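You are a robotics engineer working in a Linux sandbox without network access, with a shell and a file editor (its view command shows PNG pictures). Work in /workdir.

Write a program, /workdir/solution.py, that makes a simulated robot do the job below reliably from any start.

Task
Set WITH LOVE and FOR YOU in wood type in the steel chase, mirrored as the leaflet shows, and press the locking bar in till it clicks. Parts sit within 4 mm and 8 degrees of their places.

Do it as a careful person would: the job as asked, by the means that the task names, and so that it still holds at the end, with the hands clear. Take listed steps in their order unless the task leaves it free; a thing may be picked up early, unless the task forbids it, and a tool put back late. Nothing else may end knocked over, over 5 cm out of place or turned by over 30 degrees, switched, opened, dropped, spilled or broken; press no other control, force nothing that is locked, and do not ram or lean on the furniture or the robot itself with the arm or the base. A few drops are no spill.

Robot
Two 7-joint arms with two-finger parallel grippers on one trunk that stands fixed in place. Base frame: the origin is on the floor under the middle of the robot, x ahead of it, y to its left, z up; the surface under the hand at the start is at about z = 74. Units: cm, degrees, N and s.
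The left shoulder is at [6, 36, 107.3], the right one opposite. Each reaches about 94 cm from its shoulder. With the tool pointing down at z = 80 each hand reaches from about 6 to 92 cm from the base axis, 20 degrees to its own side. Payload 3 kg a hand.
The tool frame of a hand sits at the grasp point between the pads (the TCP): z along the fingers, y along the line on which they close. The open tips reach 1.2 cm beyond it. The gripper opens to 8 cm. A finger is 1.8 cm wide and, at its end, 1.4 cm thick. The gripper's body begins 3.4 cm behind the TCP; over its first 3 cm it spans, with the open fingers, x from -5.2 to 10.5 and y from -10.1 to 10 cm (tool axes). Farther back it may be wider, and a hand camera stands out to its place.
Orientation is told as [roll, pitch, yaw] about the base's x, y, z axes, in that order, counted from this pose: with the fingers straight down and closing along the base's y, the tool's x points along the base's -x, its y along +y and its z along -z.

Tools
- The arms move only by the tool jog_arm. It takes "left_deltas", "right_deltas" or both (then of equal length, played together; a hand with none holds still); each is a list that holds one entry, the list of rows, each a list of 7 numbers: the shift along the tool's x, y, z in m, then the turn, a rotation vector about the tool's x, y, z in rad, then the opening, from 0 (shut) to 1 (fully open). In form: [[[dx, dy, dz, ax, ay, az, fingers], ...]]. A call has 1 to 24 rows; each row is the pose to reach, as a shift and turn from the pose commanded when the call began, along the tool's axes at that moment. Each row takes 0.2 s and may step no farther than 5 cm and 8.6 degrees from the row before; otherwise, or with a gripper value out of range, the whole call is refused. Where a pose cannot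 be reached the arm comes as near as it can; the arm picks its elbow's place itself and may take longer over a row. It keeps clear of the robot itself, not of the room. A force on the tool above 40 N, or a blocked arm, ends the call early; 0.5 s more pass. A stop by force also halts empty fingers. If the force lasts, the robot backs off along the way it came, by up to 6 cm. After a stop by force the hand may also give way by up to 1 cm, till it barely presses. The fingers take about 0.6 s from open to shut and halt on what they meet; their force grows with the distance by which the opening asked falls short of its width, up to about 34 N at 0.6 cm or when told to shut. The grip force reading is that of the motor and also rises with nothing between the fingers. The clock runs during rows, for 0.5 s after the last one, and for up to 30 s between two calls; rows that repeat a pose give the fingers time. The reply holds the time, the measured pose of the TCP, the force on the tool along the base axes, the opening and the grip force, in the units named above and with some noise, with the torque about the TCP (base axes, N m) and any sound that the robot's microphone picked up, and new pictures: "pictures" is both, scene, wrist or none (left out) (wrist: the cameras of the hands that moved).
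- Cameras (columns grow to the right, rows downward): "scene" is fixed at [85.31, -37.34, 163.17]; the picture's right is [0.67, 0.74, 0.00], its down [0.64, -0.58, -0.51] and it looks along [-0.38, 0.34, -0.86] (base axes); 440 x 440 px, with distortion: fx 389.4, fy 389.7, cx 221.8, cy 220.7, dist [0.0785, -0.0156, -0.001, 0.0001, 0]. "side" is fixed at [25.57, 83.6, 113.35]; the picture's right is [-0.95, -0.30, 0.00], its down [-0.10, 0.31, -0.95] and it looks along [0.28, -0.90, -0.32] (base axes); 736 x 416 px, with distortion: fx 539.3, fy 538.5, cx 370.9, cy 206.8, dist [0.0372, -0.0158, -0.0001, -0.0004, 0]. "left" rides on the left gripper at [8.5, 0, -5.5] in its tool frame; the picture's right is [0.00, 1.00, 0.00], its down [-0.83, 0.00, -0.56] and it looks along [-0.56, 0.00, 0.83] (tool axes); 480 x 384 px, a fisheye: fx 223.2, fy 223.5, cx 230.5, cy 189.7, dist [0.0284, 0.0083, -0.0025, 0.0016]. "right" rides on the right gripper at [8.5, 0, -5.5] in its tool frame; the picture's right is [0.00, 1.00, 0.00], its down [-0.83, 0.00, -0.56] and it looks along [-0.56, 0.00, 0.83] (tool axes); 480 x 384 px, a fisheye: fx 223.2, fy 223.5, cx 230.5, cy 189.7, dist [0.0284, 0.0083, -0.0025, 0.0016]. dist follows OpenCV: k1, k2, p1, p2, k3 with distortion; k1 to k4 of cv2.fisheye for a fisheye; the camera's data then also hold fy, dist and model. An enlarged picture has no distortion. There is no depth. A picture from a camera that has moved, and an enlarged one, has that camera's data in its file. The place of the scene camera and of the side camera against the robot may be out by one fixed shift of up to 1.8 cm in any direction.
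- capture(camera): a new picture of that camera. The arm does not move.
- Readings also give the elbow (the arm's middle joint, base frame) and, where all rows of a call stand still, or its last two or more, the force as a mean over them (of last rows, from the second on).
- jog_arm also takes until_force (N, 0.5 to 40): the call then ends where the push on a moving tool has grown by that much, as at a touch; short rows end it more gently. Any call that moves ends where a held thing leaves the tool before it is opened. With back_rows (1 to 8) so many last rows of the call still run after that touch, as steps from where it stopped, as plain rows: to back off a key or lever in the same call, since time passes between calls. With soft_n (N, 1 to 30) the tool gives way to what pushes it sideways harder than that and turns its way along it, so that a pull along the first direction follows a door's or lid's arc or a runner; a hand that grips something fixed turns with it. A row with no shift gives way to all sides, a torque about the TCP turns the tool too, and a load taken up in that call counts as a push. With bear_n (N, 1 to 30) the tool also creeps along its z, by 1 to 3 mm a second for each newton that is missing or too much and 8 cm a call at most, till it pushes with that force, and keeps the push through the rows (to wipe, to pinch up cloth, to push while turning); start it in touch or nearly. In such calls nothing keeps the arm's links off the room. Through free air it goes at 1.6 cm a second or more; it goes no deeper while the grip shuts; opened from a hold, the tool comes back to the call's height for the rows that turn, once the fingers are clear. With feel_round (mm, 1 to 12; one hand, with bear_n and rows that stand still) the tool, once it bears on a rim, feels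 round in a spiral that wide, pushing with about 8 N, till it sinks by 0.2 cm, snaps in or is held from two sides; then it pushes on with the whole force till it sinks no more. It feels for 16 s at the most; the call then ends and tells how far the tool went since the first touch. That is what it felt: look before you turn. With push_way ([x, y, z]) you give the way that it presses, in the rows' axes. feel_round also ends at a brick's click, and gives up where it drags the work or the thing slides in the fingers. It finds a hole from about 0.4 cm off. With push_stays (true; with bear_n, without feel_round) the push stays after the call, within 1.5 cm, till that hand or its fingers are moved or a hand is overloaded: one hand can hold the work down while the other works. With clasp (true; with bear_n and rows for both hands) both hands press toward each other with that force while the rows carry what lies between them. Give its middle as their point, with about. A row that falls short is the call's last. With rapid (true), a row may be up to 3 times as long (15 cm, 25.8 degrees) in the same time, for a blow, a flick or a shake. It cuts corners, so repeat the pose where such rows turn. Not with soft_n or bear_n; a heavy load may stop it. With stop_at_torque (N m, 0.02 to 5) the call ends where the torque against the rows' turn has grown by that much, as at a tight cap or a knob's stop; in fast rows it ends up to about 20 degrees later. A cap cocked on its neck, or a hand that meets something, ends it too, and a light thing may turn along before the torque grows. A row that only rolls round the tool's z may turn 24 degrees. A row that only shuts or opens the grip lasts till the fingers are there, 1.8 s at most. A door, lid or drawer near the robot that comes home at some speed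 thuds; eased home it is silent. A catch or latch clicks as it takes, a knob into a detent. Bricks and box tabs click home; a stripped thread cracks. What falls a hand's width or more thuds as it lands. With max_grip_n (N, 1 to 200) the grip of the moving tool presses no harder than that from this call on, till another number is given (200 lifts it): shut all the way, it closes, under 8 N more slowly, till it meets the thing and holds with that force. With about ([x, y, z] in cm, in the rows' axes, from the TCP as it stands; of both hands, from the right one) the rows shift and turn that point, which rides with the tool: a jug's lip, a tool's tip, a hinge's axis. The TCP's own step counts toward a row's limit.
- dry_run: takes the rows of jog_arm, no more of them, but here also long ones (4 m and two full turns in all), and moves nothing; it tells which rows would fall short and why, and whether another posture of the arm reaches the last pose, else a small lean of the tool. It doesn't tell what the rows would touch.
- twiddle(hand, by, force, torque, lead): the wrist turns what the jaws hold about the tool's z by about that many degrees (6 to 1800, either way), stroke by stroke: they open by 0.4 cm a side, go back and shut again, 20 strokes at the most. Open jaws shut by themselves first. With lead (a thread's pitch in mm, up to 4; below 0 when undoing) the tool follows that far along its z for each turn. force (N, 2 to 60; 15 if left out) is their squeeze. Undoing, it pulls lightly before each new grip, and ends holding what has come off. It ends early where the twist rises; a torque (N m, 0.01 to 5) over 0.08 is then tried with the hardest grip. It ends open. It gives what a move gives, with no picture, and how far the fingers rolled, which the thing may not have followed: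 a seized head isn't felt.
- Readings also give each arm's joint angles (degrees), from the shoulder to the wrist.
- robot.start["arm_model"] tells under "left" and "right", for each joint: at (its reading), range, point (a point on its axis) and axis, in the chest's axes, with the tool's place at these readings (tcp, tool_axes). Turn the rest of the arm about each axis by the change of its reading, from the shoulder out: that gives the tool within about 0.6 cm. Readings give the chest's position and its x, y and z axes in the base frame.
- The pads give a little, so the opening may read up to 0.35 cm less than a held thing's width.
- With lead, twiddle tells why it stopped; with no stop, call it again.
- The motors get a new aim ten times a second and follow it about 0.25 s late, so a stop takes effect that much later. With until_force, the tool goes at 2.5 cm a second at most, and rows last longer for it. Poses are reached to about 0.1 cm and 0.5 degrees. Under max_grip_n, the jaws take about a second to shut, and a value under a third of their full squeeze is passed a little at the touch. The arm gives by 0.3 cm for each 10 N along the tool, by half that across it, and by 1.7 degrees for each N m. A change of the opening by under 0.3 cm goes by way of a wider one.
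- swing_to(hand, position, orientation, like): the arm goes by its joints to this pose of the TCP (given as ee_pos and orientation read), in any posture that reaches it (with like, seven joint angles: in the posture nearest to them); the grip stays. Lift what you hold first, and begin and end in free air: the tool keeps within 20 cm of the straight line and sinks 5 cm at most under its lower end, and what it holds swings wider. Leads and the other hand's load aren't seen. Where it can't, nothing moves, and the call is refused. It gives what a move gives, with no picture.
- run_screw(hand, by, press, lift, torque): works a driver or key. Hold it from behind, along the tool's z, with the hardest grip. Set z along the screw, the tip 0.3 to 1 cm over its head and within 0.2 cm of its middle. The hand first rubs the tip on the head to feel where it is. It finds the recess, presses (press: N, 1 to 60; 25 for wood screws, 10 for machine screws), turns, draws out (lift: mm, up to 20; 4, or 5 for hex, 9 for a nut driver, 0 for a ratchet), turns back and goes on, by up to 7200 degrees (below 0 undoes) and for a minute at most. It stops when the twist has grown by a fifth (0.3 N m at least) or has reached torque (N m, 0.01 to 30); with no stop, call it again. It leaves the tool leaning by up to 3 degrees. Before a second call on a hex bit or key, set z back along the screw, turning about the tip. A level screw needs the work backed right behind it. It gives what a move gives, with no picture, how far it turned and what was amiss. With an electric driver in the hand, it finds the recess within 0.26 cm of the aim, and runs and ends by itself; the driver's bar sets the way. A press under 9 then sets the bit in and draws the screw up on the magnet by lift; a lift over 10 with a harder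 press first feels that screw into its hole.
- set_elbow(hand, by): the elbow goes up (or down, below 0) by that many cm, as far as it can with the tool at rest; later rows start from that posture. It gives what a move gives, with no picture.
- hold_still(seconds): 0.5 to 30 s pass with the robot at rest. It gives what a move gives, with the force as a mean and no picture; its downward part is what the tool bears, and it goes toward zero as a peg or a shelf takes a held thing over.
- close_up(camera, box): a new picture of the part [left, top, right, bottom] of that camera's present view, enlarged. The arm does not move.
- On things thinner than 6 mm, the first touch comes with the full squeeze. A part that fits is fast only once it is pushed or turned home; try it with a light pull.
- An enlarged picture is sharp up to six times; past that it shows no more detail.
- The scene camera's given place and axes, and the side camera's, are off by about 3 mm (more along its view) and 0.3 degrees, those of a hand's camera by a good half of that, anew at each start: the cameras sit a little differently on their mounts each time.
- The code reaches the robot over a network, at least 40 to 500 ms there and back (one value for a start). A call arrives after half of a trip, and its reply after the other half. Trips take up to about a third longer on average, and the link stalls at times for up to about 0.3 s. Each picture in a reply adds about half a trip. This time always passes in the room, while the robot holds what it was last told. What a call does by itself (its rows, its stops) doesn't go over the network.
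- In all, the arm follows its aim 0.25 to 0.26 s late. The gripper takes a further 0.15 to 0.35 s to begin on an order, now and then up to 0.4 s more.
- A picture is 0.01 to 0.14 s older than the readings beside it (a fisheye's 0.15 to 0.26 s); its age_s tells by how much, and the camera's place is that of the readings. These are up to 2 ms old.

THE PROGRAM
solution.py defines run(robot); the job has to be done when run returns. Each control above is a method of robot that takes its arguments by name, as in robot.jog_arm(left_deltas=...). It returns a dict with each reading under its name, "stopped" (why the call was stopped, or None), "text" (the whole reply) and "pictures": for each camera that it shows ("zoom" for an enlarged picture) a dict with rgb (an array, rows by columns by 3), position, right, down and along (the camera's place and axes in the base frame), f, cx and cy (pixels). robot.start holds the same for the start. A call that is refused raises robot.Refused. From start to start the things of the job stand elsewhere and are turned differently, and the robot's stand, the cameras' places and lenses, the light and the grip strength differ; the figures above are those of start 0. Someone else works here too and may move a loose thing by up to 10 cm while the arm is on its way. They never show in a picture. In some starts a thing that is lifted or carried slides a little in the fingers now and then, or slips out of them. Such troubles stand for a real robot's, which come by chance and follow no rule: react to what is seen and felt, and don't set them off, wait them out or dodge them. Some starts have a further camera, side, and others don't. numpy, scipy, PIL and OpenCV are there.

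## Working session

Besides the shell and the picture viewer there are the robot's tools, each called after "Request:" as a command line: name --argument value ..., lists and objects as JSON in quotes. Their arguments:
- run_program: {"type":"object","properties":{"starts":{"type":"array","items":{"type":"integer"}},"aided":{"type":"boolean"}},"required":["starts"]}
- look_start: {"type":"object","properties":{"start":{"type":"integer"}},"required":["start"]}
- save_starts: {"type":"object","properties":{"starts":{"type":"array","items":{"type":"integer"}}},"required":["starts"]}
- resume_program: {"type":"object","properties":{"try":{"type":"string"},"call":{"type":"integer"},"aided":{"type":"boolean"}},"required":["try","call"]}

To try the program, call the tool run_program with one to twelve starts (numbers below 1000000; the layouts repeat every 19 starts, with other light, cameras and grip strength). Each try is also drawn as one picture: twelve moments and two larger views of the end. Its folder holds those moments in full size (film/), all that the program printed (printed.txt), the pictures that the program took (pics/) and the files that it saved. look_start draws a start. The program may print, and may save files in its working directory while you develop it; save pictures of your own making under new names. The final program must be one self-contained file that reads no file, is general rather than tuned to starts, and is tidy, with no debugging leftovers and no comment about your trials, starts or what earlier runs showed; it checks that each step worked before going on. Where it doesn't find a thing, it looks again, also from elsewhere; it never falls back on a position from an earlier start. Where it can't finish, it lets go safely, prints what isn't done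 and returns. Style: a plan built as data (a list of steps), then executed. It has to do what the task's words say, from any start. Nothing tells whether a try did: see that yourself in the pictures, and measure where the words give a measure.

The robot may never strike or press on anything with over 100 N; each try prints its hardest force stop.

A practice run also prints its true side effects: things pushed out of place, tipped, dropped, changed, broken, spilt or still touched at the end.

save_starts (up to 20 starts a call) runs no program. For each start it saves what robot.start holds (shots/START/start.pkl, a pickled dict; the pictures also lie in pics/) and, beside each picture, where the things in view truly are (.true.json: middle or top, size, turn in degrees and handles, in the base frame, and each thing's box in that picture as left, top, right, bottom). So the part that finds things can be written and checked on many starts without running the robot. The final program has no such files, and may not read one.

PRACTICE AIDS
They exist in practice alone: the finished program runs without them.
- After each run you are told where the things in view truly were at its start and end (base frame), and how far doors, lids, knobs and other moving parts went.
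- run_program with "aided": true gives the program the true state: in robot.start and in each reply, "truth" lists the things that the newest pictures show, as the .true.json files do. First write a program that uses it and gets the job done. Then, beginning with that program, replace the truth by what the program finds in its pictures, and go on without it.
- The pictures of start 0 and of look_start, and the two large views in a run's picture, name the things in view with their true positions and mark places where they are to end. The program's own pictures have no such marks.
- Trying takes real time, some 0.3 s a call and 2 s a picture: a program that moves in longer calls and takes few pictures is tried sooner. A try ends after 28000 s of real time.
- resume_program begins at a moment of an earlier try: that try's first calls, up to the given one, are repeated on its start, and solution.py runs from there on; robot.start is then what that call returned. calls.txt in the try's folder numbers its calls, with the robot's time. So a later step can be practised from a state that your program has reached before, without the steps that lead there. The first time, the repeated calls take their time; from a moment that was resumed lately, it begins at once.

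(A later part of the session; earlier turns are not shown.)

View /workdir/w/a.png

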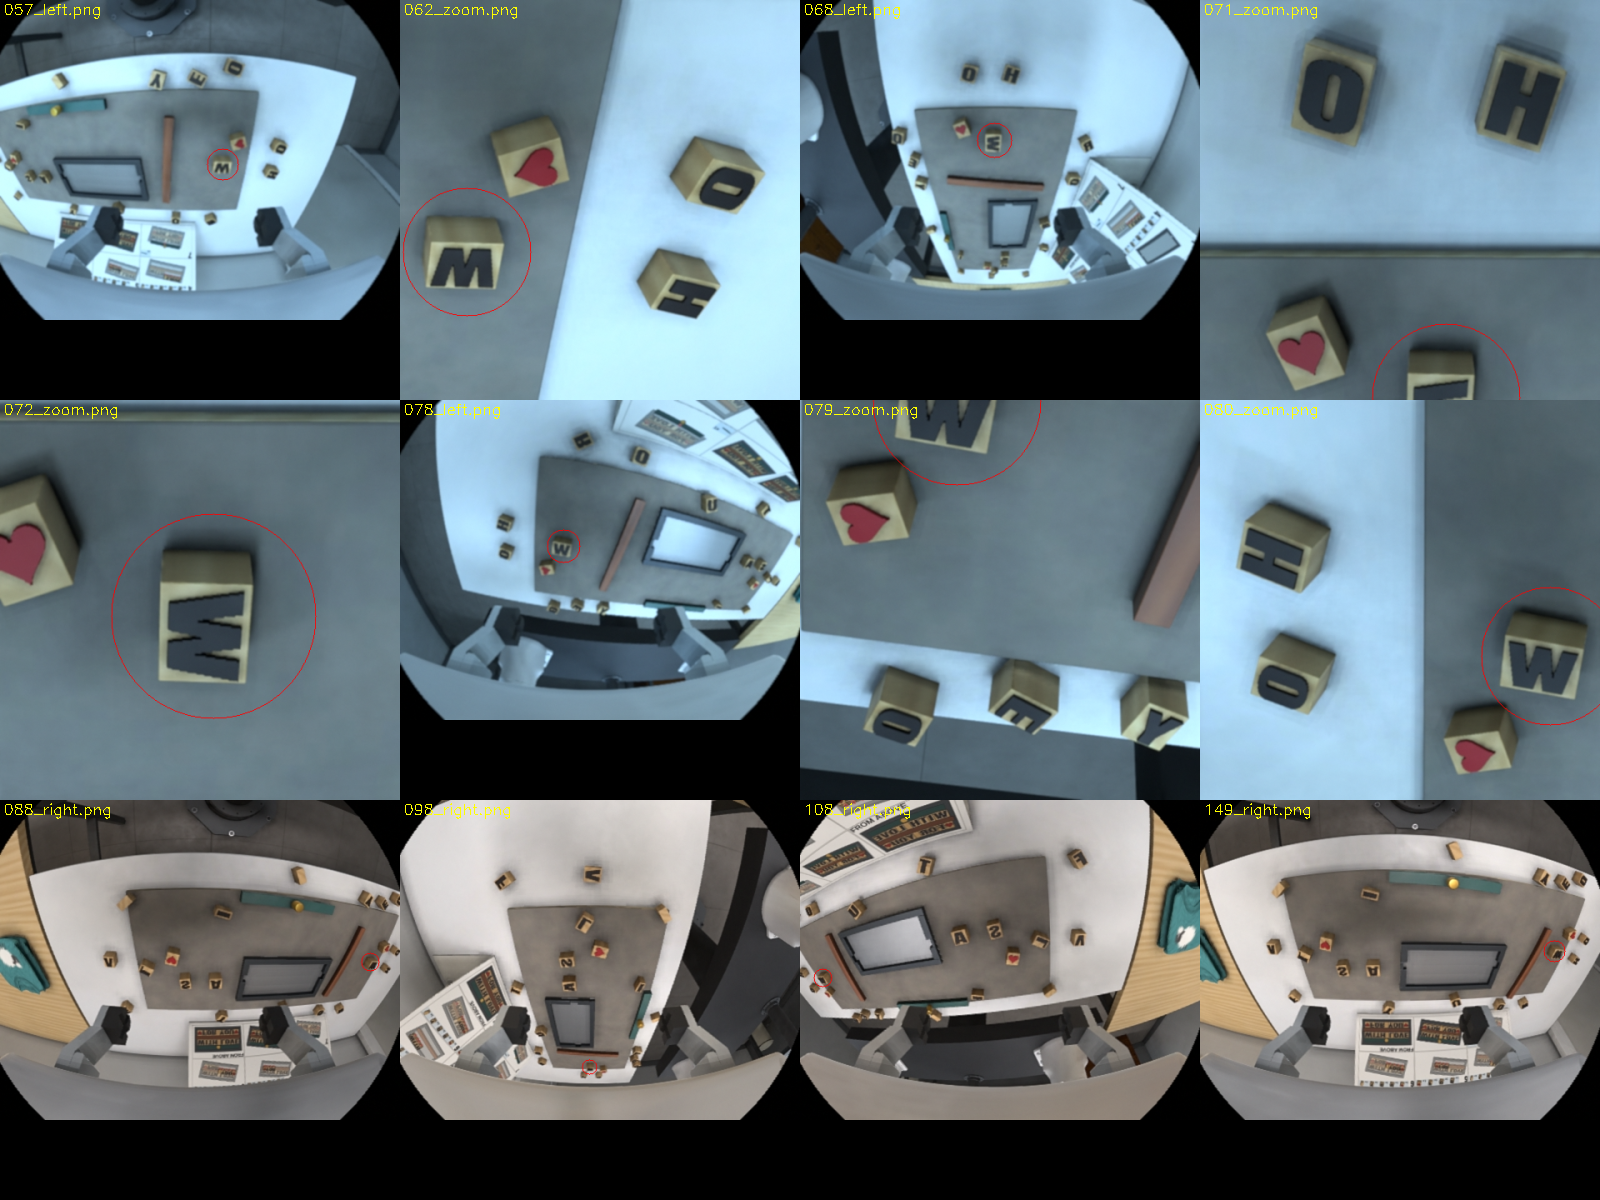

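```bash
cd /workdir; cat src/g_type.py; cat t84.py; cat t88.py
```

```text
# ---------------------------------------------------------------- the wood type

# A block's frame: origin in the middle of its body, y toward the letter's top, z out of its face.
BLOCK_DEPTH, BODY_HEIGHT, SPACE_HEIGHT, RELIEF = 2.5, 2.12, 2.0, 0.18
SPACE, HEART = 'space', 'heart'
HALF_TURN_ALIKE = ('H', 'I', 'O', 'S', SPACE)


def both_sides(*right_half):
    return [*right_half, *((-x, y) for x, y in reversed(right_half) if x)]


# Each sort's width and the outlines of its face as it prints, in tenths of a mm.
SORTS = {
    SPACE: (139, []),
    HEART: (209, [both_sides((0, 58), (14, 76), (39, 86), (71, 80), (89, 55), (88, 20), (71, -8),
                             (28, -48), (0, -82))]),
    'A': (239, [both_sides((66, 103), (101, -103), (32, -103), (22, -69)),
                both_sides((0, 70), (24, -40))]),
    'E': (189, [[(-75, 103), (71, 103), (71, 67), (-4, 67), (-4, 21), (68, 21), (68, -13),
                 (-4, -13), (-4, -67), (75, -67), (75, -103), (-75, -103)]]),
    'F': (189, [[(-75, 103), (75, 103), (75, 67), (0, 67), (0, 27), (71, 27), (71, -8), (0, -8),
                 (0, -103), (-75, -103)]]),
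    'H': (219, [both_sides((20, 27), (20, 103), (91, 103), (91, -103), (20, -103), (20, -8))]),
    'I': (129, [both_sides((36, 103), (36, -103))]),
    'L': (189, [[(-76, 103), (-4, 103), (-4, -70), (76, -70), (76, -103), (-76, -103)]]),
    'O': (219, [both_sides((31, 103), (78, 88), (92, 58), (92, -58), (78, -88), (31, -103)),
                both_sides((0, 75), (20, 58), (20, -58), (0, -75))]),
    'R': (209, [[(-87, 103), (53, 103), (86, 79), (85, 30), (64, 7), (81, -17), (81, -103),
                 (17, -103), (17, -7), (-16, -7), (-16, -103), (-87, -103)],
                [(-16, 72), (22, 66), (22, 27), (-16, 22)]]),
    'S': (199, [[(-49, 101), (42, 101), (79, 73), (76, 43), (22, 46), (0, 75), (-24, 46), (73, -8),
                 (86, -55), (53, -102), (-44, -102), (-81, -75), (-83, -30), (-23, -33), (-2, -80),
                 (27, -41), (-74, 23), (-87, 67)]]),
    'T': (199, [both_sides((82, 103), (82, 67), (36, 67), (36, -103))]),
    'U': (219, [both_sides((0, -74), (20, -57), (20, 103), (92, 103), (92, -55), (77, -90),
                           (31, -102))]),
    'V': (219, [both_sides((0, -45), (28, 103), (92, 103), (50, -103))]),
    'W': (319, [both_sides((30, 103), (54, -33), (77, 103), (141, 103), (104, -103), (21, -103),
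                           (0, 3))]),
    'Y': (209, [both_sides((0, 28), (22, 103), (87, 103), (34, -29), (32, -103))]),
}
QUARTER_TURNS = Rotation.create_group('O').as_matrix().round()


@functools.cache
def body_half(sort):
    return np.array([SORTS[sort][0] / 100, BLOCK_DEPTH,
                     SPACE_HEIGHT if sort == SPACE else BODY_HEIGHT]) / 2


@functools.cache
def face_outlines(sort):
    """The mirrored outlines at the foot of the relief, each with the wood to its right."""
    loops = []
    for k, outline in enumerate(SORTS[sort][1]):
        loop = np.array([(-x / 100, y / 100, body_half(sort)[2]) for x, y in outline])
        anticlockwise = np.cross(loop, np.roll(loop, -1, axis=0))[:, 2].sum() > 0
        loops.append(loop if anticlockwise == (k == 0) else loop[::-1])
    return loops


@functools.cache
def block_edges(sort):
    """Where the wood ends: at the body's outline and against the relief."""
    rows = list(box_edges(body_half(sort)))
    for loop in face_outlines(sort):
        for start, end in zip(loop, np.roll(loop, -1, axis=0)):
            inward = np.cross(UP, unit(end - start))
            rows += edge(start, end, inward, (UP, -inward), 0.35, 0.15)
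            rows += edge(start + UP * RELIEF, end + UP * RELIEF, inward, (UP, inward), 0.35, 0.15)
    return np.array(rows, float)


@dataclass(eq=False)
class Block:
    sort: str
    pose: Pose
    rivals: tuple = ()  # other guesses at it that the pictures don't rule out
    is_studied: bool = False
    stagings: int = 0   # how often it has been put down in the open
    material, most_misfit = 'wood', 0.2

    @property
    def half(self):
        return body_half(self.sort)

    @property
    def upright(self):
        return self.pose.R[2, 2] > 0.8

    def boxes(self):
        relief = UP * RELIEF / 2 * (self.sort != SPACE)
        return [(self.pose @ Pose(relief), self.half + relief)]

    def labels(self, view):
        """A picture of it: 1 where wood shows, 2 where the relief does."""
        image = np.zeros(view.size[::-1], np.uint8)
        behind = self.pose.into(view.pose.p)[2] < self.half[2]
        if not behind:
            view.paint_solid(image, self.pose.out(box_corners(self.half)), 1)
        for rise in np.linspace(0, RELIEF, 3):
            view.paint(image, [self.pose.out(loop + UP * rise)
                               for loop in face_outlines(self.sort)], 2)
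        if behind:
            view.paint_solid(image, self.pose.out(box_corners(self.half)), 1)
        return image

    def gain(self, views):
        """The area, in square cm, in which these cutouts bear it out, less where they don't."""
        total = 0.0
        for view in views:
            labels = self.labels(view) * view.usable
            total += (2 * view.map('wood')[labels == 1] - 1).sum()
            total += (view.map('red' if self.sort == HEART else 'ink')[labels == 2] - 0.5).sum()
        face_down = self.sort != SPACE and self.pose.R[2, 2] < -0.8  # it looks like a space
        return total / CUT_SCALE ** 2 - 0.5 * face_down

    def misfit(self, views):
        """The share of wrong pixels in it and in a band round it."""
        wrong = area = 0
        for view in views:
            labels = self.labels(view)
            counted = (cv2.dilate(labels, np.ones((9, 9))) > 0) & view.usable
            wrong += np.sum(((view.map('wood') > 0.5) != (labels == 1)) & counted)
            area += np.sum((labels > 0) & view.usable)
        return wrong / area if area > 2 * CUT_SCALE ** 2 else 1.0

    def is_misread(self, views):
        """Whether these cutouts clearly show another sort, or this one another way up."""
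        return any(not same_way_up(guess, self) and guess.gain(views) > self.gain(views) + 0.3
                   for guess in read_box(views, self.pose, self.half))

    def fitted(self, views, reaches, prior=None):
        pose, _ = fit_box(views, 'wood', self.pose, self.half, reaches, prior,
                          edges=block_edges(self.sort))
        return replace(self, pose=pose)


def same_way_up(a, b):
    """Whether two guesses at one block come to the same, given the sort's symmetry."""
    cosines = np.sum(a.pose.R * b.pose.R, axis=0)
    if a.sort == SPACE:
        cosines = np.abs(cosines)
    elif a.sort in HALF_TURN_ALIKE:
        cosines[:2] = np.abs(cosines[:2])
    return a.sort == b.sort and cosines.min() > 0.8


def cutouts(views, point, others):
    """The sharpest part round a point from each standpoint, with the other things masked."""
    best, around = {}, point + box_corners(np.ones(3))
    for view in views:
        shown, standpoint = view.shows(around).sum(), tuple(view.given.p.round())
        sharpness = min(view.sharpness(point), CUT_SCALE)
        if shown >= 5 and sharpness > 16 and shown * sharpness > best.get(standpoint, (0,))[0]:
            best[standpoint] = shown * sharpness, view
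    parts = [Cutout(view, point, 3.3) for _, view in list(best.values())[-5:]]
    for part in parts:
        part.usable &= part.cover(others) == 0
    return parts


def box_gain(views, pose, half):
    """The area of wood that a box covers in these cutouts, less that of the ground."""
    gain = 0.0
    for view in views:
        wood = view.map('wood')
        ground = 1 - np.maximum(wood, view.map('face'))
        gain += (wood - ground)[(view.cover([Slab(pose, half)], 0) > 0) & view.usable].sum()
    return gain


def guess_box(views, seed, tilted):
    """The box of about a block's size that best fits the wood round a seed on the floor."""
    shapes = [(yaw, np.full(3, 1.1)) for yaw in range(0, 90, 30)]
    shapes += [(yaw, np.array([1.5, 1.1, 1.1])) for yaw in range(15, 180, 45)]
    tilts = [(22, way) for way in range(0, 360, 90)] if tilted else [(0, 0)]
    boxes = []
    for (yaw, half), (tilt, way) in itertools.product(shapes, tilts):
        pose = Pose(seed + UP * (1.4 if tilt else 1.1),
                    turn('z', yaw + way) @ turn('x', tilt) @ turn('z', -way))
        box = fit_box(views, 'wood', pose, half, (0.9, 0.7),
                      None if tilt else resting(seed[2], 0.07), 0.3)
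        boxes.append(fit_box(views, 'wood', *box, (0.5, 0.3, 0.2), None, 0.2))
    return max(boxes, key=lambda box: box_gain(views, *box))


def read_box(views, pose, half):
    """Guesses at which sort a box is and which way up, with the best for each side as its face."""
    guesses = [Block(sort, Pose(pose.p, pose.R @ axes)) for sort in SORTS for axes in QUARTER_TURNS
               if np.abs(np.abs(axes) @ body_half(sort) - half).max() < 0.25
               and (sort != SPACE or (pose.R @ axes)[2, 2] > -0.5)]
    best = []
    for guess in sorted(guesses, key=lambda guess: -guess.gain(views)):
        new_side = all(guess.pose.R[:, 2] @ other.pose.R[:, 2] < 0.8 for other in best)
        if new_side or len(best) < 6 and not any(same_way_up(guess, other) for other in best):
            best.append(guess)
    return [guess.fitted(views, (0.25, 0.15, 0.1)) for guess in best]


def identify(views, seed):
    """The block that stands at a seed on the floor, or None if none fits these cutouts."""
    if len(views) < 2:
        return None
    ranked = []
    for tilted in (False, True):
        ranked += [(guess.gain(views), guess)
                   for guess in read_box(views, *guess_box(views, seed, tilted))]
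        ranked.sort(key=lambda pair: -pair[0])
        if ranked and ranked[0][1].misfit(views) < 0.09:
            break
    if not ranked or ranked[0][1].misfit(views) > 0.2:
        return None
    top, best = ranked[0]
    return replace(best, rivals=tuple(guess for gain, guess in ranked
                                      if gain > top - 0.25 and not same_way_up(guess, best)))


def block_votes(views, grid, shown, known):
    """How much each point of a grid looks like the inside of a block that isn't known yet."""
    solid, fresh = [], []
    for view in views:
        taken, wood = view.cover(known), view.map('wood')
        filled = cv2.morphologyEx(np.maximum(wood, taken), cv2.MORPH_CLOSE, np.ones((3, 3)))
        solid.append(view.sample(np.maximum(filled, view.map('face')), grid))
        fresh.append(view.sample(wood * (1 - taken), grid))
    count = shown.sum(0)
    votes = np.where(shown, solid, 1).min(0) * (shown * fresh).sum(0) / np.maximum(count, 1)
    return cv2.GaussianBlur(votes * (count >= 2), (0, 0), 2)
"""end offsets of all 18 blocks from a clean run's pictures: against the first chase pose and against the chase refitted at the end"""
from dev import *
from sol import *
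np.set_printoptions(precision=2,suppress=True,linewidth=200)
for run in sys.argv[1:]:
    s=int(run.split('start')[1]); E=eyes_of(s)
    fs=sorted((f for f in glob.glob(f'runs/{run}/pics/*.png') if '/000_' not in f),key=lambda f:int(f.split('/')[-1].split('_')[0]))
    caps={}; CV=[]; hand=None; ch=None
    for f in fs:
        if 'zoom' not in f:
            if 'left' in caps: break
            hand='left' if 'left' in f else 'right'; caps[hand]=View(load(f),E[hand],8.0)
        else: CV.append(View(load(f),E[hand],8.0))
    ch=spot_chase(caps['right'],76.1)
    for h in E: E[h].tint=mat_colour(caps[h],ch)
    ch=align_chase(CV,ch,[]); ch,err=fit_chase(CV,ch.raised(76.1-ch.p[2]),[],True)
    b=Bench(ch,Slab(Pose(np.array([200,0,0.])),LEAFLET_HALF),Slab(Pose(ch.p-UP*1.65),np.array([15,30,.45])))
    for st in PLAN[1:-1]:
        t=Block(st.sort,None); t.pose=st.places(ch,t)[0].shifted(-ch.R[:,0]*0.2*(st.x>0)); b.things.append(t)
    blocks=list(b.things)
    for st in (PLAN[0],PLAN[-1]):
        t=Bar(st.sort,None); t.pose=st.places(ch,t)[0]; b.things.append(t)
    cs=[load(f) for f in fs[-18:]]
    best=None
    for h in E:
        V=[View(c,E[h],8.0) for c in cs]; P=[]; M=[]
        for t in blocks:
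            v=min(V,key=lambda v:np.linalg.norm(v.project(t.pose.p)-v.size/2)); was=t.pose
            ok=b.measure(t,[v]); P.append(t.pose); M.append(t.misfit(b.isolate([v],t))); t.pose=was
        if best is None or np.mean(M)<best[0]: best=np.mean(M),h,V,P,M
    _,h,V,P,M=best
    for t,p in zip(blocks,P): t.pose=p
    ch2,err2=fit_chase(V,ch,b.things)
    print(run,h,'chase',ch.p,'moved',ch2.p-ch.p,'err',round(err,3),round(err2,3),'worst misfit',round(max(M),2),blocks[int(np.argmax(M))].sort)
    for name,c in (('first',ch),('refit',ch2)):
        offs=[]
        for st,t in zip(PLAN[1:-1],blocks):
            o=(t.pose.p-st.places(c,t)[0].p)@c.R; o[0]-=np.clip(o[0],*FAR_PLAY) if st.x>0 else 0; offs.append(np.linalg.norm(o))
        print('  ',name,' '.join(f'{t.sort[:2]}:{o:.2f}' for t,o in zip(blocks,offs)))
from dev import *
run=sys.argv[1]; P=np.array(eval(sys.argv[2]),float); lo,hi=int(sys.argv[3]),int(sys.argv[4])
fs=sorted((f for f in glob.glob(f'runs/{run}/pics/*.png') if '/000_' not in f),key=lambda f:int(f.split('/')[-1].split('_')[0]))
ims=[]
for f in fs:
    n=int(f.split('/')[-1].split('_')[0])
    if not lo<=n<=hi: continue
    c=load(f); u=proj(c,P[None])[0]; H,W=c['rgb'].shape[:2]
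    if 0<u[0]<W and 0<u[1]<H and (P-c['position'])@c['along']>0:
        im=c['rgb'][:,:,::-1].copy(); cv2.circle(im,tuple(u.astype(int)),int(3*c['f']/np.linalg.norm(P-c['position'])),(0,0,255),1); s=400
        k=s/max(H,W); im=cv2.resize(im,None,fx=k,fy=k,interpolation=cv2.INTER_AREA); o=np.zeros((s,s,3),np.uint8); o[:im.shape[0],:im.shape[1]]=im; cv2.putText(o,f.split('/')[-1],(3,14),0,0.5,(0,255,255),1); ims.append(o)
print(len(ims)); ims=ims[:12]
while len(ims)%4: ims.append(ims[0]*0)
cv2.imwrite('w/a.png',np.vstack([np.hstack(ims[i:i+4]) for i in range(0,len(ims),4)]))
```

```bash
cd /workdir; cat src/i_bench.py; cat src/f_bench.py
```

```text
# ---------------------------------------------------------------- what is known of the bench

@dataclass
class Bench:
    chase: Pose
    leaflet: Slab
    mat: Slab = None
    table: Slab = None
    things: list = field(default_factory=list)  # the blocks and bars that have been made out
    lumps: list = field(default_factory=list)   # wood that hasn't

    def fixtures(self):
        table = Slab(self.chase @ Pose(-UP * (TABLE_BELOW + 5)), np.array([90, 90, 5.0]))
        return [table, *chase_walls(self.chase), *filter(None, [self.mat])]

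    def others(self, thing):
        return [other for other in self.things if other is not thing]

    def in_chase(self):
        """The things that lie in or on the chase."""
        return [thing for thing in self.things if np.all(
            np.abs(self.chase.into(thing.pose.p))[:2] < CHASE_INSIDE + CHASE_WALL + 0.4)]

    def move_chase(self, chase):
        """Takes note that the chase has moved, with what is in it."""
        for thing in self.in_chase():
            thing.pose = chase @ self.chase.inverse() @ thing.pose
        self.chase = chase

    def floor(self, points):
        """The height of the chase's bed, the mat or the table, whichever is under each point."""
        in_chase = np.all(np.abs(self.chase.into(points))[..., :2] < CHASE_INSIDE, axis=-1)
        on_mat = np.all(np.abs(self.mat.pose.into(points))[..., :2] < self.mat.half[:2], axis=-1)
        below = np.select([in_chase, on_mat], [CHASE_DEPTH, MAT_BELOW], TABLE_BELOW)
        return self.chase.p[2] - below

    def margin(self, points):
        """How far inside the table's edge each point is."""
        return -box_distance(points, self.table.pose, self.table.half)

    def room(self, points, but=None, most=2.0):
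        """How near points come to anything but one thing, counted up to most."""
        least = min(most, box_distance(points, self.leaflet.pose, self.leaflet.half).min())
        low = points[points[:, 2] < self.chase.p[2] + 3 + most]
        if len(low):
            middle, radius = (low.min(0) + low.max(0)) / 2, np.linalg.norm(np.ptp(low, axis=0)) / 2
            for thing in self.fixtures() + self.others(but) + self.lumps:
                for pose, half in thing.boxes():
                    if np.linalg.norm(pose.p - middle) < radius + np.linalg.norm(half) + least:
                        least = min(least, box_distance(low, pose, half).min())
        return least

    def grid(self, centre=None, half=(25, 58)):
        """Points a little over the floor, round a centre or all over the work area."""
        centre = self.chase.out((-2, 0, 0)) if centre is None else centre
        grid = level_grid(centre[:2], half, 0, 0.25)
        grid[..., 2] = (self.floor(grid) if self.mat else self.chase.p[2] - MAT_BELOW) + 0.6
        return grid

    def is_seated(self, thing):
        """Whether a thing is a block that stands on the bed of the chase."""
        at = self.chase.into(thing.pose.p)
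        return (thing.sort in SORTS and np.all(np.abs(at[:2]) < CHASE_INSIDE)
                and thing.pose.R[2, 2] > 0.98 and at[2] - thing.half[2] < -0.1)

    def prior(self, thing):
        """Where a thing lies flat its height is that of the floor; else it is about as it was."""
        pose, slopes = thing.pose, np.abs(thing.pose.R[2])
        height = thing.half[slopes.argmax()]
        floor = self.floor(pose.out(box_corners(0.7 * thing.half))).max()
        if self.is_seated(thing):
            flat = Pose(np.r_[pose.p[:2], self.chase.p[2] - CHASE_DEPTH + height],
                        least_turn(pose.R[:, 2], UP) @ pose.R)
            return near(flat, (0.3, 0.15, 0.005), (0.1, 0.1, 2), self.chase.R)
        if slopes @ thing.half < height + 0.2 and abs(pose.p[2] - height - floor) < 0.25:
            return resting(floor, 0.005)
        if thing.sort in BARS:
            return near(pose, (0.5, 0.5, 0.1), (2, 1, 4), turn('z', heading(pose.R[:, 0])))
        return near(pose, (0.3, 0.3, 0.08), (1, 2, 4))

    def isolate(self, views, thing):
        """What close views show of a block, without what hides it or adjoins it.

        Of a block in the chase only the top counts, since its sides are in deep shade."""
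        if thing.sort in BARS:
            return views
        part, others = Cutout(views[0], thing.pose.p, 3.0), self.others(thing)
        if self.is_seated(thing):
            top = Slab(thing.pose.raised(thing.half[2]), thing.half * (1, 1.15, 0))
            part.usable &= part.cover([top], 0) > 0
            return [part]
        toward = unit((part.pose.p - thing.pose.p) * (1, 1, 0))
        probes = thing.pose.p + np.outer((0.2, -0.2), toward)
        nearer = [other for other in others + chase_walls(self.chase)[:4]
                  if np.subtract(*box_distance(probes, *other.boxes()[0])) < 0.1]
        own = cv2.erode(part.cover([thing], 0), np.ones((7, 7)))
        part.usable &= (part.cover(nearer) == 0) & (part.cover(others) <= own)
        return [part]

    def measure(self, thing, views):
        """Brings a thing's pose up to date from close views. Tells whether they show it."""
        was, tries = thing.pose, [(thing.most_misfit, thing.pose)]
        shifts, reaches = (0,), (0.7, 0.5, 0.3, 0.15, 0.1)
        if self.is_seated(thing):
            shifts, reaches = (0, 0.5, -0.5, 1, -1, 1.5), (0.4, 0.3, 0.15, 0.1)
        for shift in shifts if views else ():
            thing.pose = was.shifted(self.chase.R[:, 0] * shift)
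            thing.pose = thing.fitted(self.isolate(views, thing), reaches, self.prior(thing)).pose
            tries.append((thing.misfit(self.isolate(views, thing)) + 0.02 * abs(shift), thing.pose))
        misfit, thing.pose = min(tries, key=lambda pair: pair[0])
        return misfit < thing.most_misfit

    def shown(self, view, points):
        """Whether these points are over the table and a view shows them, clear of the leaflet."""
        sheet, half = self.leaflet.pose, self.leaflet.half
        lens, ends = sheet.into(view.pose.p), sheet.into(points)
        share = (lens[2] - half[2]) / np.maximum(lens[2] - ends[..., 2:], 1e-6)
        crossing = np.abs(lens + share * (ends - lens))[..., :2]
        hidden = (share[..., 0] < 1) & np.all(crossing < half[:2] + 1, axis=-1)
        if self.table:  # with a margin at its sides, where other furniture may adjoin
            hidden |= self.margin(points + self.chase.R[:, 0] * 3.5) < 3
        return view.shows(points) & ~hidden

    def forget_missing(self, view):
        """Forgets the things that a picture shows to be gone from where they were."""
        for thing in set(self.things) - set(self.in_chase()):
            corners = thing.pose.out(box_corners(thing.half))
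            if self.shown(view, corners).all() and view.sharpness(thing.pose.p) > 6.5:
                own = (view.cover([thing], 0) > 0) & (view.cover(self.others(thing), 0) == 0)
                if own.sum() > 60 and view.map(thing.material)[own].mean() < 0.2:
                    self.things.remove(thing)

    def strange_wood(self, view):
        """Patches of wood in a picture that belong to nothing known, as points in the room."""
        grid = self.grid()
        wood = view.map('wood') * (1 - view.cover(self.things))
        mask = morph((view.sample(wood, grid) > 0.5) & self.shown(view, grid), cv2.MORPH_CLOSE, 5)
        return [part for part in patches(morph(mask, cv2.MORPH_OPEN, 3), grid) if len(part) > 20]

    def lowest_pose(self, bar, roll):
        """How a bar comes to rest where it is: flat, or draped over the edge of the mat."""
        flat = Pose(bar.pose.p * (1, 1, 0), turn('z', heading(bar.pose.R[:, 0])))
        under = level_grid((0, 0), bar.half[:2] - 0.4, 1, 0.1).reshape(-1, 3)
        *slopes, height = linprog(UP, -under, -self.floor(flat.out(under)), bounds=(None, None)).x
        normal = flat.R @ unit(UP - (*slopes, 0))
        return Pose(flat.p + UP * (height + np.abs(turn('x', roll)[2]) @ bar.half),
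                    least_turn(UP, normal) @ flat.R @ turn('x', roll))

    def laid(self, bar, roll, views):
        """A bar fitted to these views with this roll: on the floor, or propped on something."""
        for reaches in ((1.0, 0.7), (0.5, 0.3), (0.3, 0.2)):
            pose = self.lowest_pose(bar, roll)
            axes = pose.R @ turn('x', -roll)
            bar = Bar(bar.sort, pose).fitted(views, reaches,
                                             near(pose, (2, 2, 0.01), (0.2, 0.1, 10), axes))
        propped = bar.fitted(views, (1.0, 0.7, 0.5, 0.3, 0.2),
                             near(bar.pose, (2, 2, 1), (10 if roll % 90 else 0.2, 5, 10), axes))
        is_higher = propped.pose.p[2] > bar.pose.p[2] + 0.3
        return propped if is_higher and propped.misfit(views) < bar.misfit(views) else bar

    def add_bars(self, views):
        for sort in BARS.keys() - {thing.sort for thing in self.things}:
            grid = self.grid()
            bar = spot_bar(sort, views, grid) or spot_bar(sort, views, grid + UP * BODY_HEIGHT)
            if not bar:
                continue
            bar = self.laid(bar, 0, views)
            roll = bar.roll_shown(views) if sort == LOCKING_BAR else 0
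            self.things.append(self.laid(bar, roll, views) if roll else bar)

    def add_blocks(self, wide, sharp, grid):
        """Adds the new blocks that stand on a grid. What can't be made out is kept as a lump."""
        shown = np.array([self.shown(view, grid) for view in wide])
        untried, failed = np.ones(grid.shape[:2]), []
        while True:
            votes = block_votes(wide, grid, shown, self.things) * untried
            if votes.max() < 0.2:
                break
            seed = grid[np.unravel_index(votes.argmax(), votes.shape)] - UP * 0.6
            untried *= np.linalg.norm((grid - seed)[..., :2], axis=-1) > 1.3
            if not self.add_block(sharp, seed):
                failed.append(seed)
        for seed in failed:
            if any(box_distance(seed + UP, *wall.boxes()[0]) < 0.6
                   for wall in chase_walls(self.chase)):
                seed[2] = self.chase.p[2]  # it may lie on top of the wall
            if self.room(seed[None] + UP) > 0.5 and not self.add_block(sharp, seed):
                self.lumps.append(Slab(Pose(seed + UP * 1.4), np.array([1.5, 1.5, 1.4])))

    def add_rider(self, views):
        """Adds a block that lies on top of the type: only there do the views agree so high up."""
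        top = self.chase.p[2] - CHASE_DEPTH + BODY_HEIGHT + RELIEF
        grid = level_grid(self.chase.p[:2], CHASE_INSIDE, top + 2, 0.1)
        shares = [seen_share(views, grid, lambda view: view.sample(view.map(material), grid))
                  for material in ('wood', 'face')]
        votes = cv2.GaussianBlur(np.max(shares, axis=0) ** 4, (0, 0), 6)
        seeds = grid[votes > max(0.25, 0.8 * votes.max())] - 2 * UP
        for seed in seeds[::len(seeds) // 5 + 1]:
            if self.add_block(views, seed):
                self.things[-1].is_studied = True
                return

    def add_block(self, views, seed):
        parts = cutouts(views, seed + UP, self.things)
        block = identify(parts, seed)
        if not block or np.any(np.abs(block.pose.p - seed - UP * 1.3) > (2.5, 2.5, 1.6)):
            return False
        if any(box_distance(block.pose.p, *thing.boxes()[0]) < 0.2 for thing in self.things):
            return False
        self.things.append(block.fitted(parts, (0.15, 0.1), self.prior(block)))
        return True


# ---------------------------------------------------------------- the mat, the leaflet, the bars

@dataclass(eq=False)
class Slab:
    """A box that stays where it is."""
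    pose: Pose
    half: np.ndarray

    def boxes(self):
        return [(self.pose, self.half)]


def box_distance(points, pose, half):
    """How far points are from a box; below zero inside it."""
    over = np.abs(pose.into(points)) - half
    return np.linalg.norm(np.maximum(over, 0), axis=-1) + np.minimum(over.max(axis=-1), 0)


def chase_walls(chase):
    slabs, (ix, iy) = [], CHASE_INSIDE
    for s in (1, -1):
        for middle, half in (((s * (ix + CHASE_WALL / 2), 0), (CHASE_WALL / 2, iy + CHASE_WALL)),
                             ((0, s * (iy + CHASE_WALL / 2)), (ix, CHASE_WALL / 2))):
            slabs.append(Slab(chase @ Pose(np.array([*middle, -1.0])), np.array([*half, 1.0])))
    return slabs + [Slab(chase @ Pose(-UP * (CHASE_DEPTH + 1)), np.array([ix, iy, 1.0]))]


def find_mat_and_table(views, chase):
    """Outward from the chase it gets light where the mat ends, and dark where the table does."""
    local = level_grid((0, 0), (40, 70), -TABLE_BELOW, 0.25)
    grid, off_chase = chase.out(local), np.max(np.abs(local[..., :2]) - CHASE_INSIDE, axis=-1)
    levels = seen_share(views, grid, lambda view: view.sample(
        view.map('dark') * (view.map('wood') - 1), grid))
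    dull = np.median(levels[(off_chase > 3) & (off_chase < 5)])
    light = levels > (dull + np.median(levels[levels > 1.2 * dull])) / 2
    mat, table = np.zeros((2, 2, 3)) + [(0, 0, -TABLE_BELOW), (0, 0, -MAT_BELOW)]
    for k, (end, way) in itertools.product((0, 1), enumerate((-1, 1))):
        band = np.abs(local[..., 1 - k].mean(k)) < (25, 15)[k]
        places = local[..., k].mean(1 - k) * way
        shares = light.compress(band, 1 - k).mean(1 - k)
        rim = places[(places > CHASE_INSIDE[k] + 3) & (shares > 0.35)].min(initial=40)
        mat[end, k] = way * rim
        table[end, k] = way * places[(places > rim + 2) & (shares < 0.1)].min(initial=70)
    table[0, 2], table[1] = -50, (50, table[1, 1], 50)  # the leaflet hides the far edge
    mat, table = ((chase @ Pose((low + high) / 2), (high - low) / 2) for low, high in (mat, table))
    mat = fit_box(views, 'dark', *mat, (1.5, 1.0, 0.5), resting(chase.p[2] - TABLE_BELOW, 1e-3),
                  np.array([1, 1, 0]))
    return Slab(*mat), Slab(*table)


def find_leaflet(views, chase):
    """The leaflet leans back behind the chase: the plane on which its pictures agree."""
    def plane(back, yaw, lean):
        return Pose(chase.p + (back, 0, -TABLE_BELOW), turn('z', yaw) @ turn('y', lean - 90))

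    def strokes(view, points, blur):
        """The upright strokes of the print, and where the view shows them."""
        shade = cv2.GaussianBlur(view.sample(view.map('dark'), points), (0, 0), blur)
        shown = morph(view.shows(points), cv2.MORPH_ERODE, 5)
        slope = np.gradient(shade, axis=1)
        return np.sign(slope) * np.sqrt(np.maximum(np.abs(slope) - 0.02, 0)), shown

    def likeness(guess, sheet, blur):
        layers = [strokes(view, plane(*guess).out(sheet), blur) for view in views]
        pairs = [(a * both, b * both) for (a, one), (b, other) in itertools.combinations(layers, 2)
                 for both in [one & other]]
        return sum(a * b for a, b in pairs), sum(a * a + b * b for a, b in pairs) / 2

    def misfit(guess, blur):
        shared, whole = likeness(guess, middle_part, blur)
        return -shared.sum() / (whole.sum() + 1)

    middle_part = level_grid((16, 0), (14, 18), 0, 0.6)
    guesses = itertools.product(np.arange(8, 30, 1.0), (-8, 0, 8), range(10, 55, 5))
    best = min((minimize(misfit, guess, args=(0.7,), method='Nelder-Mead', options={
        'initial_simplex': guess + np.vstack([np.zeros(3), np.diag([1, 3, 3])]), 'xatol': 0.05})
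        for guess in sorted(guesses, key=lambda guess: misfit(guess, 1.5))[:4]),
        key=lambda result: result.fun)
    if best.fun > -0.5:
        return None
    sheet = level_grid((16, 0), (14, 50), 0, 0.5)
    shared, whole = (part.sum(axis=0) for part in likeness(best.x, sheet, 0.7))
    printed = np.convolve(2 * shared - whole, np.ones(int(4 * LEAFLET_HALF[1]) - 7), 'same')
    middle = sheet[0, printed > 0.98 * printed.max(), 1].mean()
    return Slab(plane(*best.x) @ Pose(np.array([LEAFLET_HALF[0], middle, 0.3 - LEAFLET_HALF[2]])),
                LEAFLET_HALF)


@dataclass(eq=False)
class Bar:
    """Its frame: origin in the middle of its body, x along it, z up."""
    sort: str
    pose: Pose
    rivals, stagings, most_misfit = (), 0, 0.45

    @property
    def material(self):
        return BARS[self.sort][0]

    @property
    def half(self):
        return np.array(BARS[self.sort][1]) / 2

    @property
    def upright(self):
        return self.pose.R[2, 2] > 0.8

    def boxes(self):
        knob = [(self.pose @ Pose(UP * (self.half[2] + KNOB_HEIGHT / 2)),
                 np.array([KNOB_WIDTH, KNOB_WIDTH, KNOB_HEIGHT]) / 2)]
        return [(self.pose, self.half)] + knob * (self.sort == LOCKING_BAR)

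    def outlines(self):
        """Where its colour may end: round its body or, if the sides gleam, round its top."""
        body, up = box_edges(self.half), nearest_axis(np.eye(3), self.pose.R[2])
        top = body[body[:, 3] @ up == 1]
        top[:, 4] = up
        return body, top

    def roll_shown(self, views):
        """The turn about its length that takes its knob to where these views show it."""
        def score(roll):
            knob = level_grid((0, 0), (0.4, 0.4), KNOB_MIDDLE, 0.4) @ turn('x', roll).T
            grid = self.pose.out(knob)
            return seen_share(views, grid, lambda view: view.sample(view.map('brass'), grid)).mean()

        return max((0, 90, -90, 45, -45), key=lambda roll: score(roll) - 0.15 * bool(roll))

    def fitted(self, views, reaches, prior=None):
        poses = (fit_box(views, self.material, self.pose, self.half, reaches, prior, edges=edges)[0]
                 for edges in self.outlines())
        return min((replace(self, pose=pose) for pose in poses), key=lambda bar: bar.misfit(views))

    def count_met(self, views, edges, slack):
        """At how many points of these edges its colour ends, and how many the views show."""
        met = shown = 0
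        for view in views:
            gaps = probe(view, self.material, self.pose, edges, 0.4)[2]
            met += np.sum(np.abs(gaps) < slack + 0.7 / view.sharpness(self.pose.p))
            shown += len(outline_points(view, self.pose, edges)[0])
        return met, shown

    def misfit(self, views):
        """The share of its outline that isn't where its colour ends, plus 1 if an end isn't."""
        whole = [self.count_met(views, edges, 0.08) for edges in self.outlines()]
        ends = [[self.count_met(views, edges[edges[:, 0, 0] == end], 0.22)
                 for edges in self.outlines()] for end in (self.half[0], -self.half[0])]
        lacks_end = any(all(shown > 3 and met < 0.3 * shown for met, shown in end) for end in ends)
        return 1 - max(met / max(shown, 30) for met, shown in whole) + lacks_end


def spot_bar(sort, views, grid):
    """The bar of this sort, roughly, if it lies among the points of a grid."""
    material, (length, width, _) = BARS[sort]
    share = seen_share(views, grid, lambda view: view.sample(view.map(material), grid))
    step = grid[1, 0, 0] - grid[0, 0, 0]
    for part in sorted(patches(morph(share > 0.55, cv2.MORPH_CLOSE, int(3 / step)), grid),
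                       key=len, reverse=True):
        middle, sides, angle = cv2.minAreaRect(part[:, :2].astype(np.float32))
        if 0.75 * length < max(sides) < 1.2 * length and min(sides) < 2.5 * width:
            yaw = angle if sides[0] > sides[1] else angle + 90
            return Bar(sort, Pose(np.array([*middle, np.median(part[:, 2])]), turn('z', yaw)))
    return None
```

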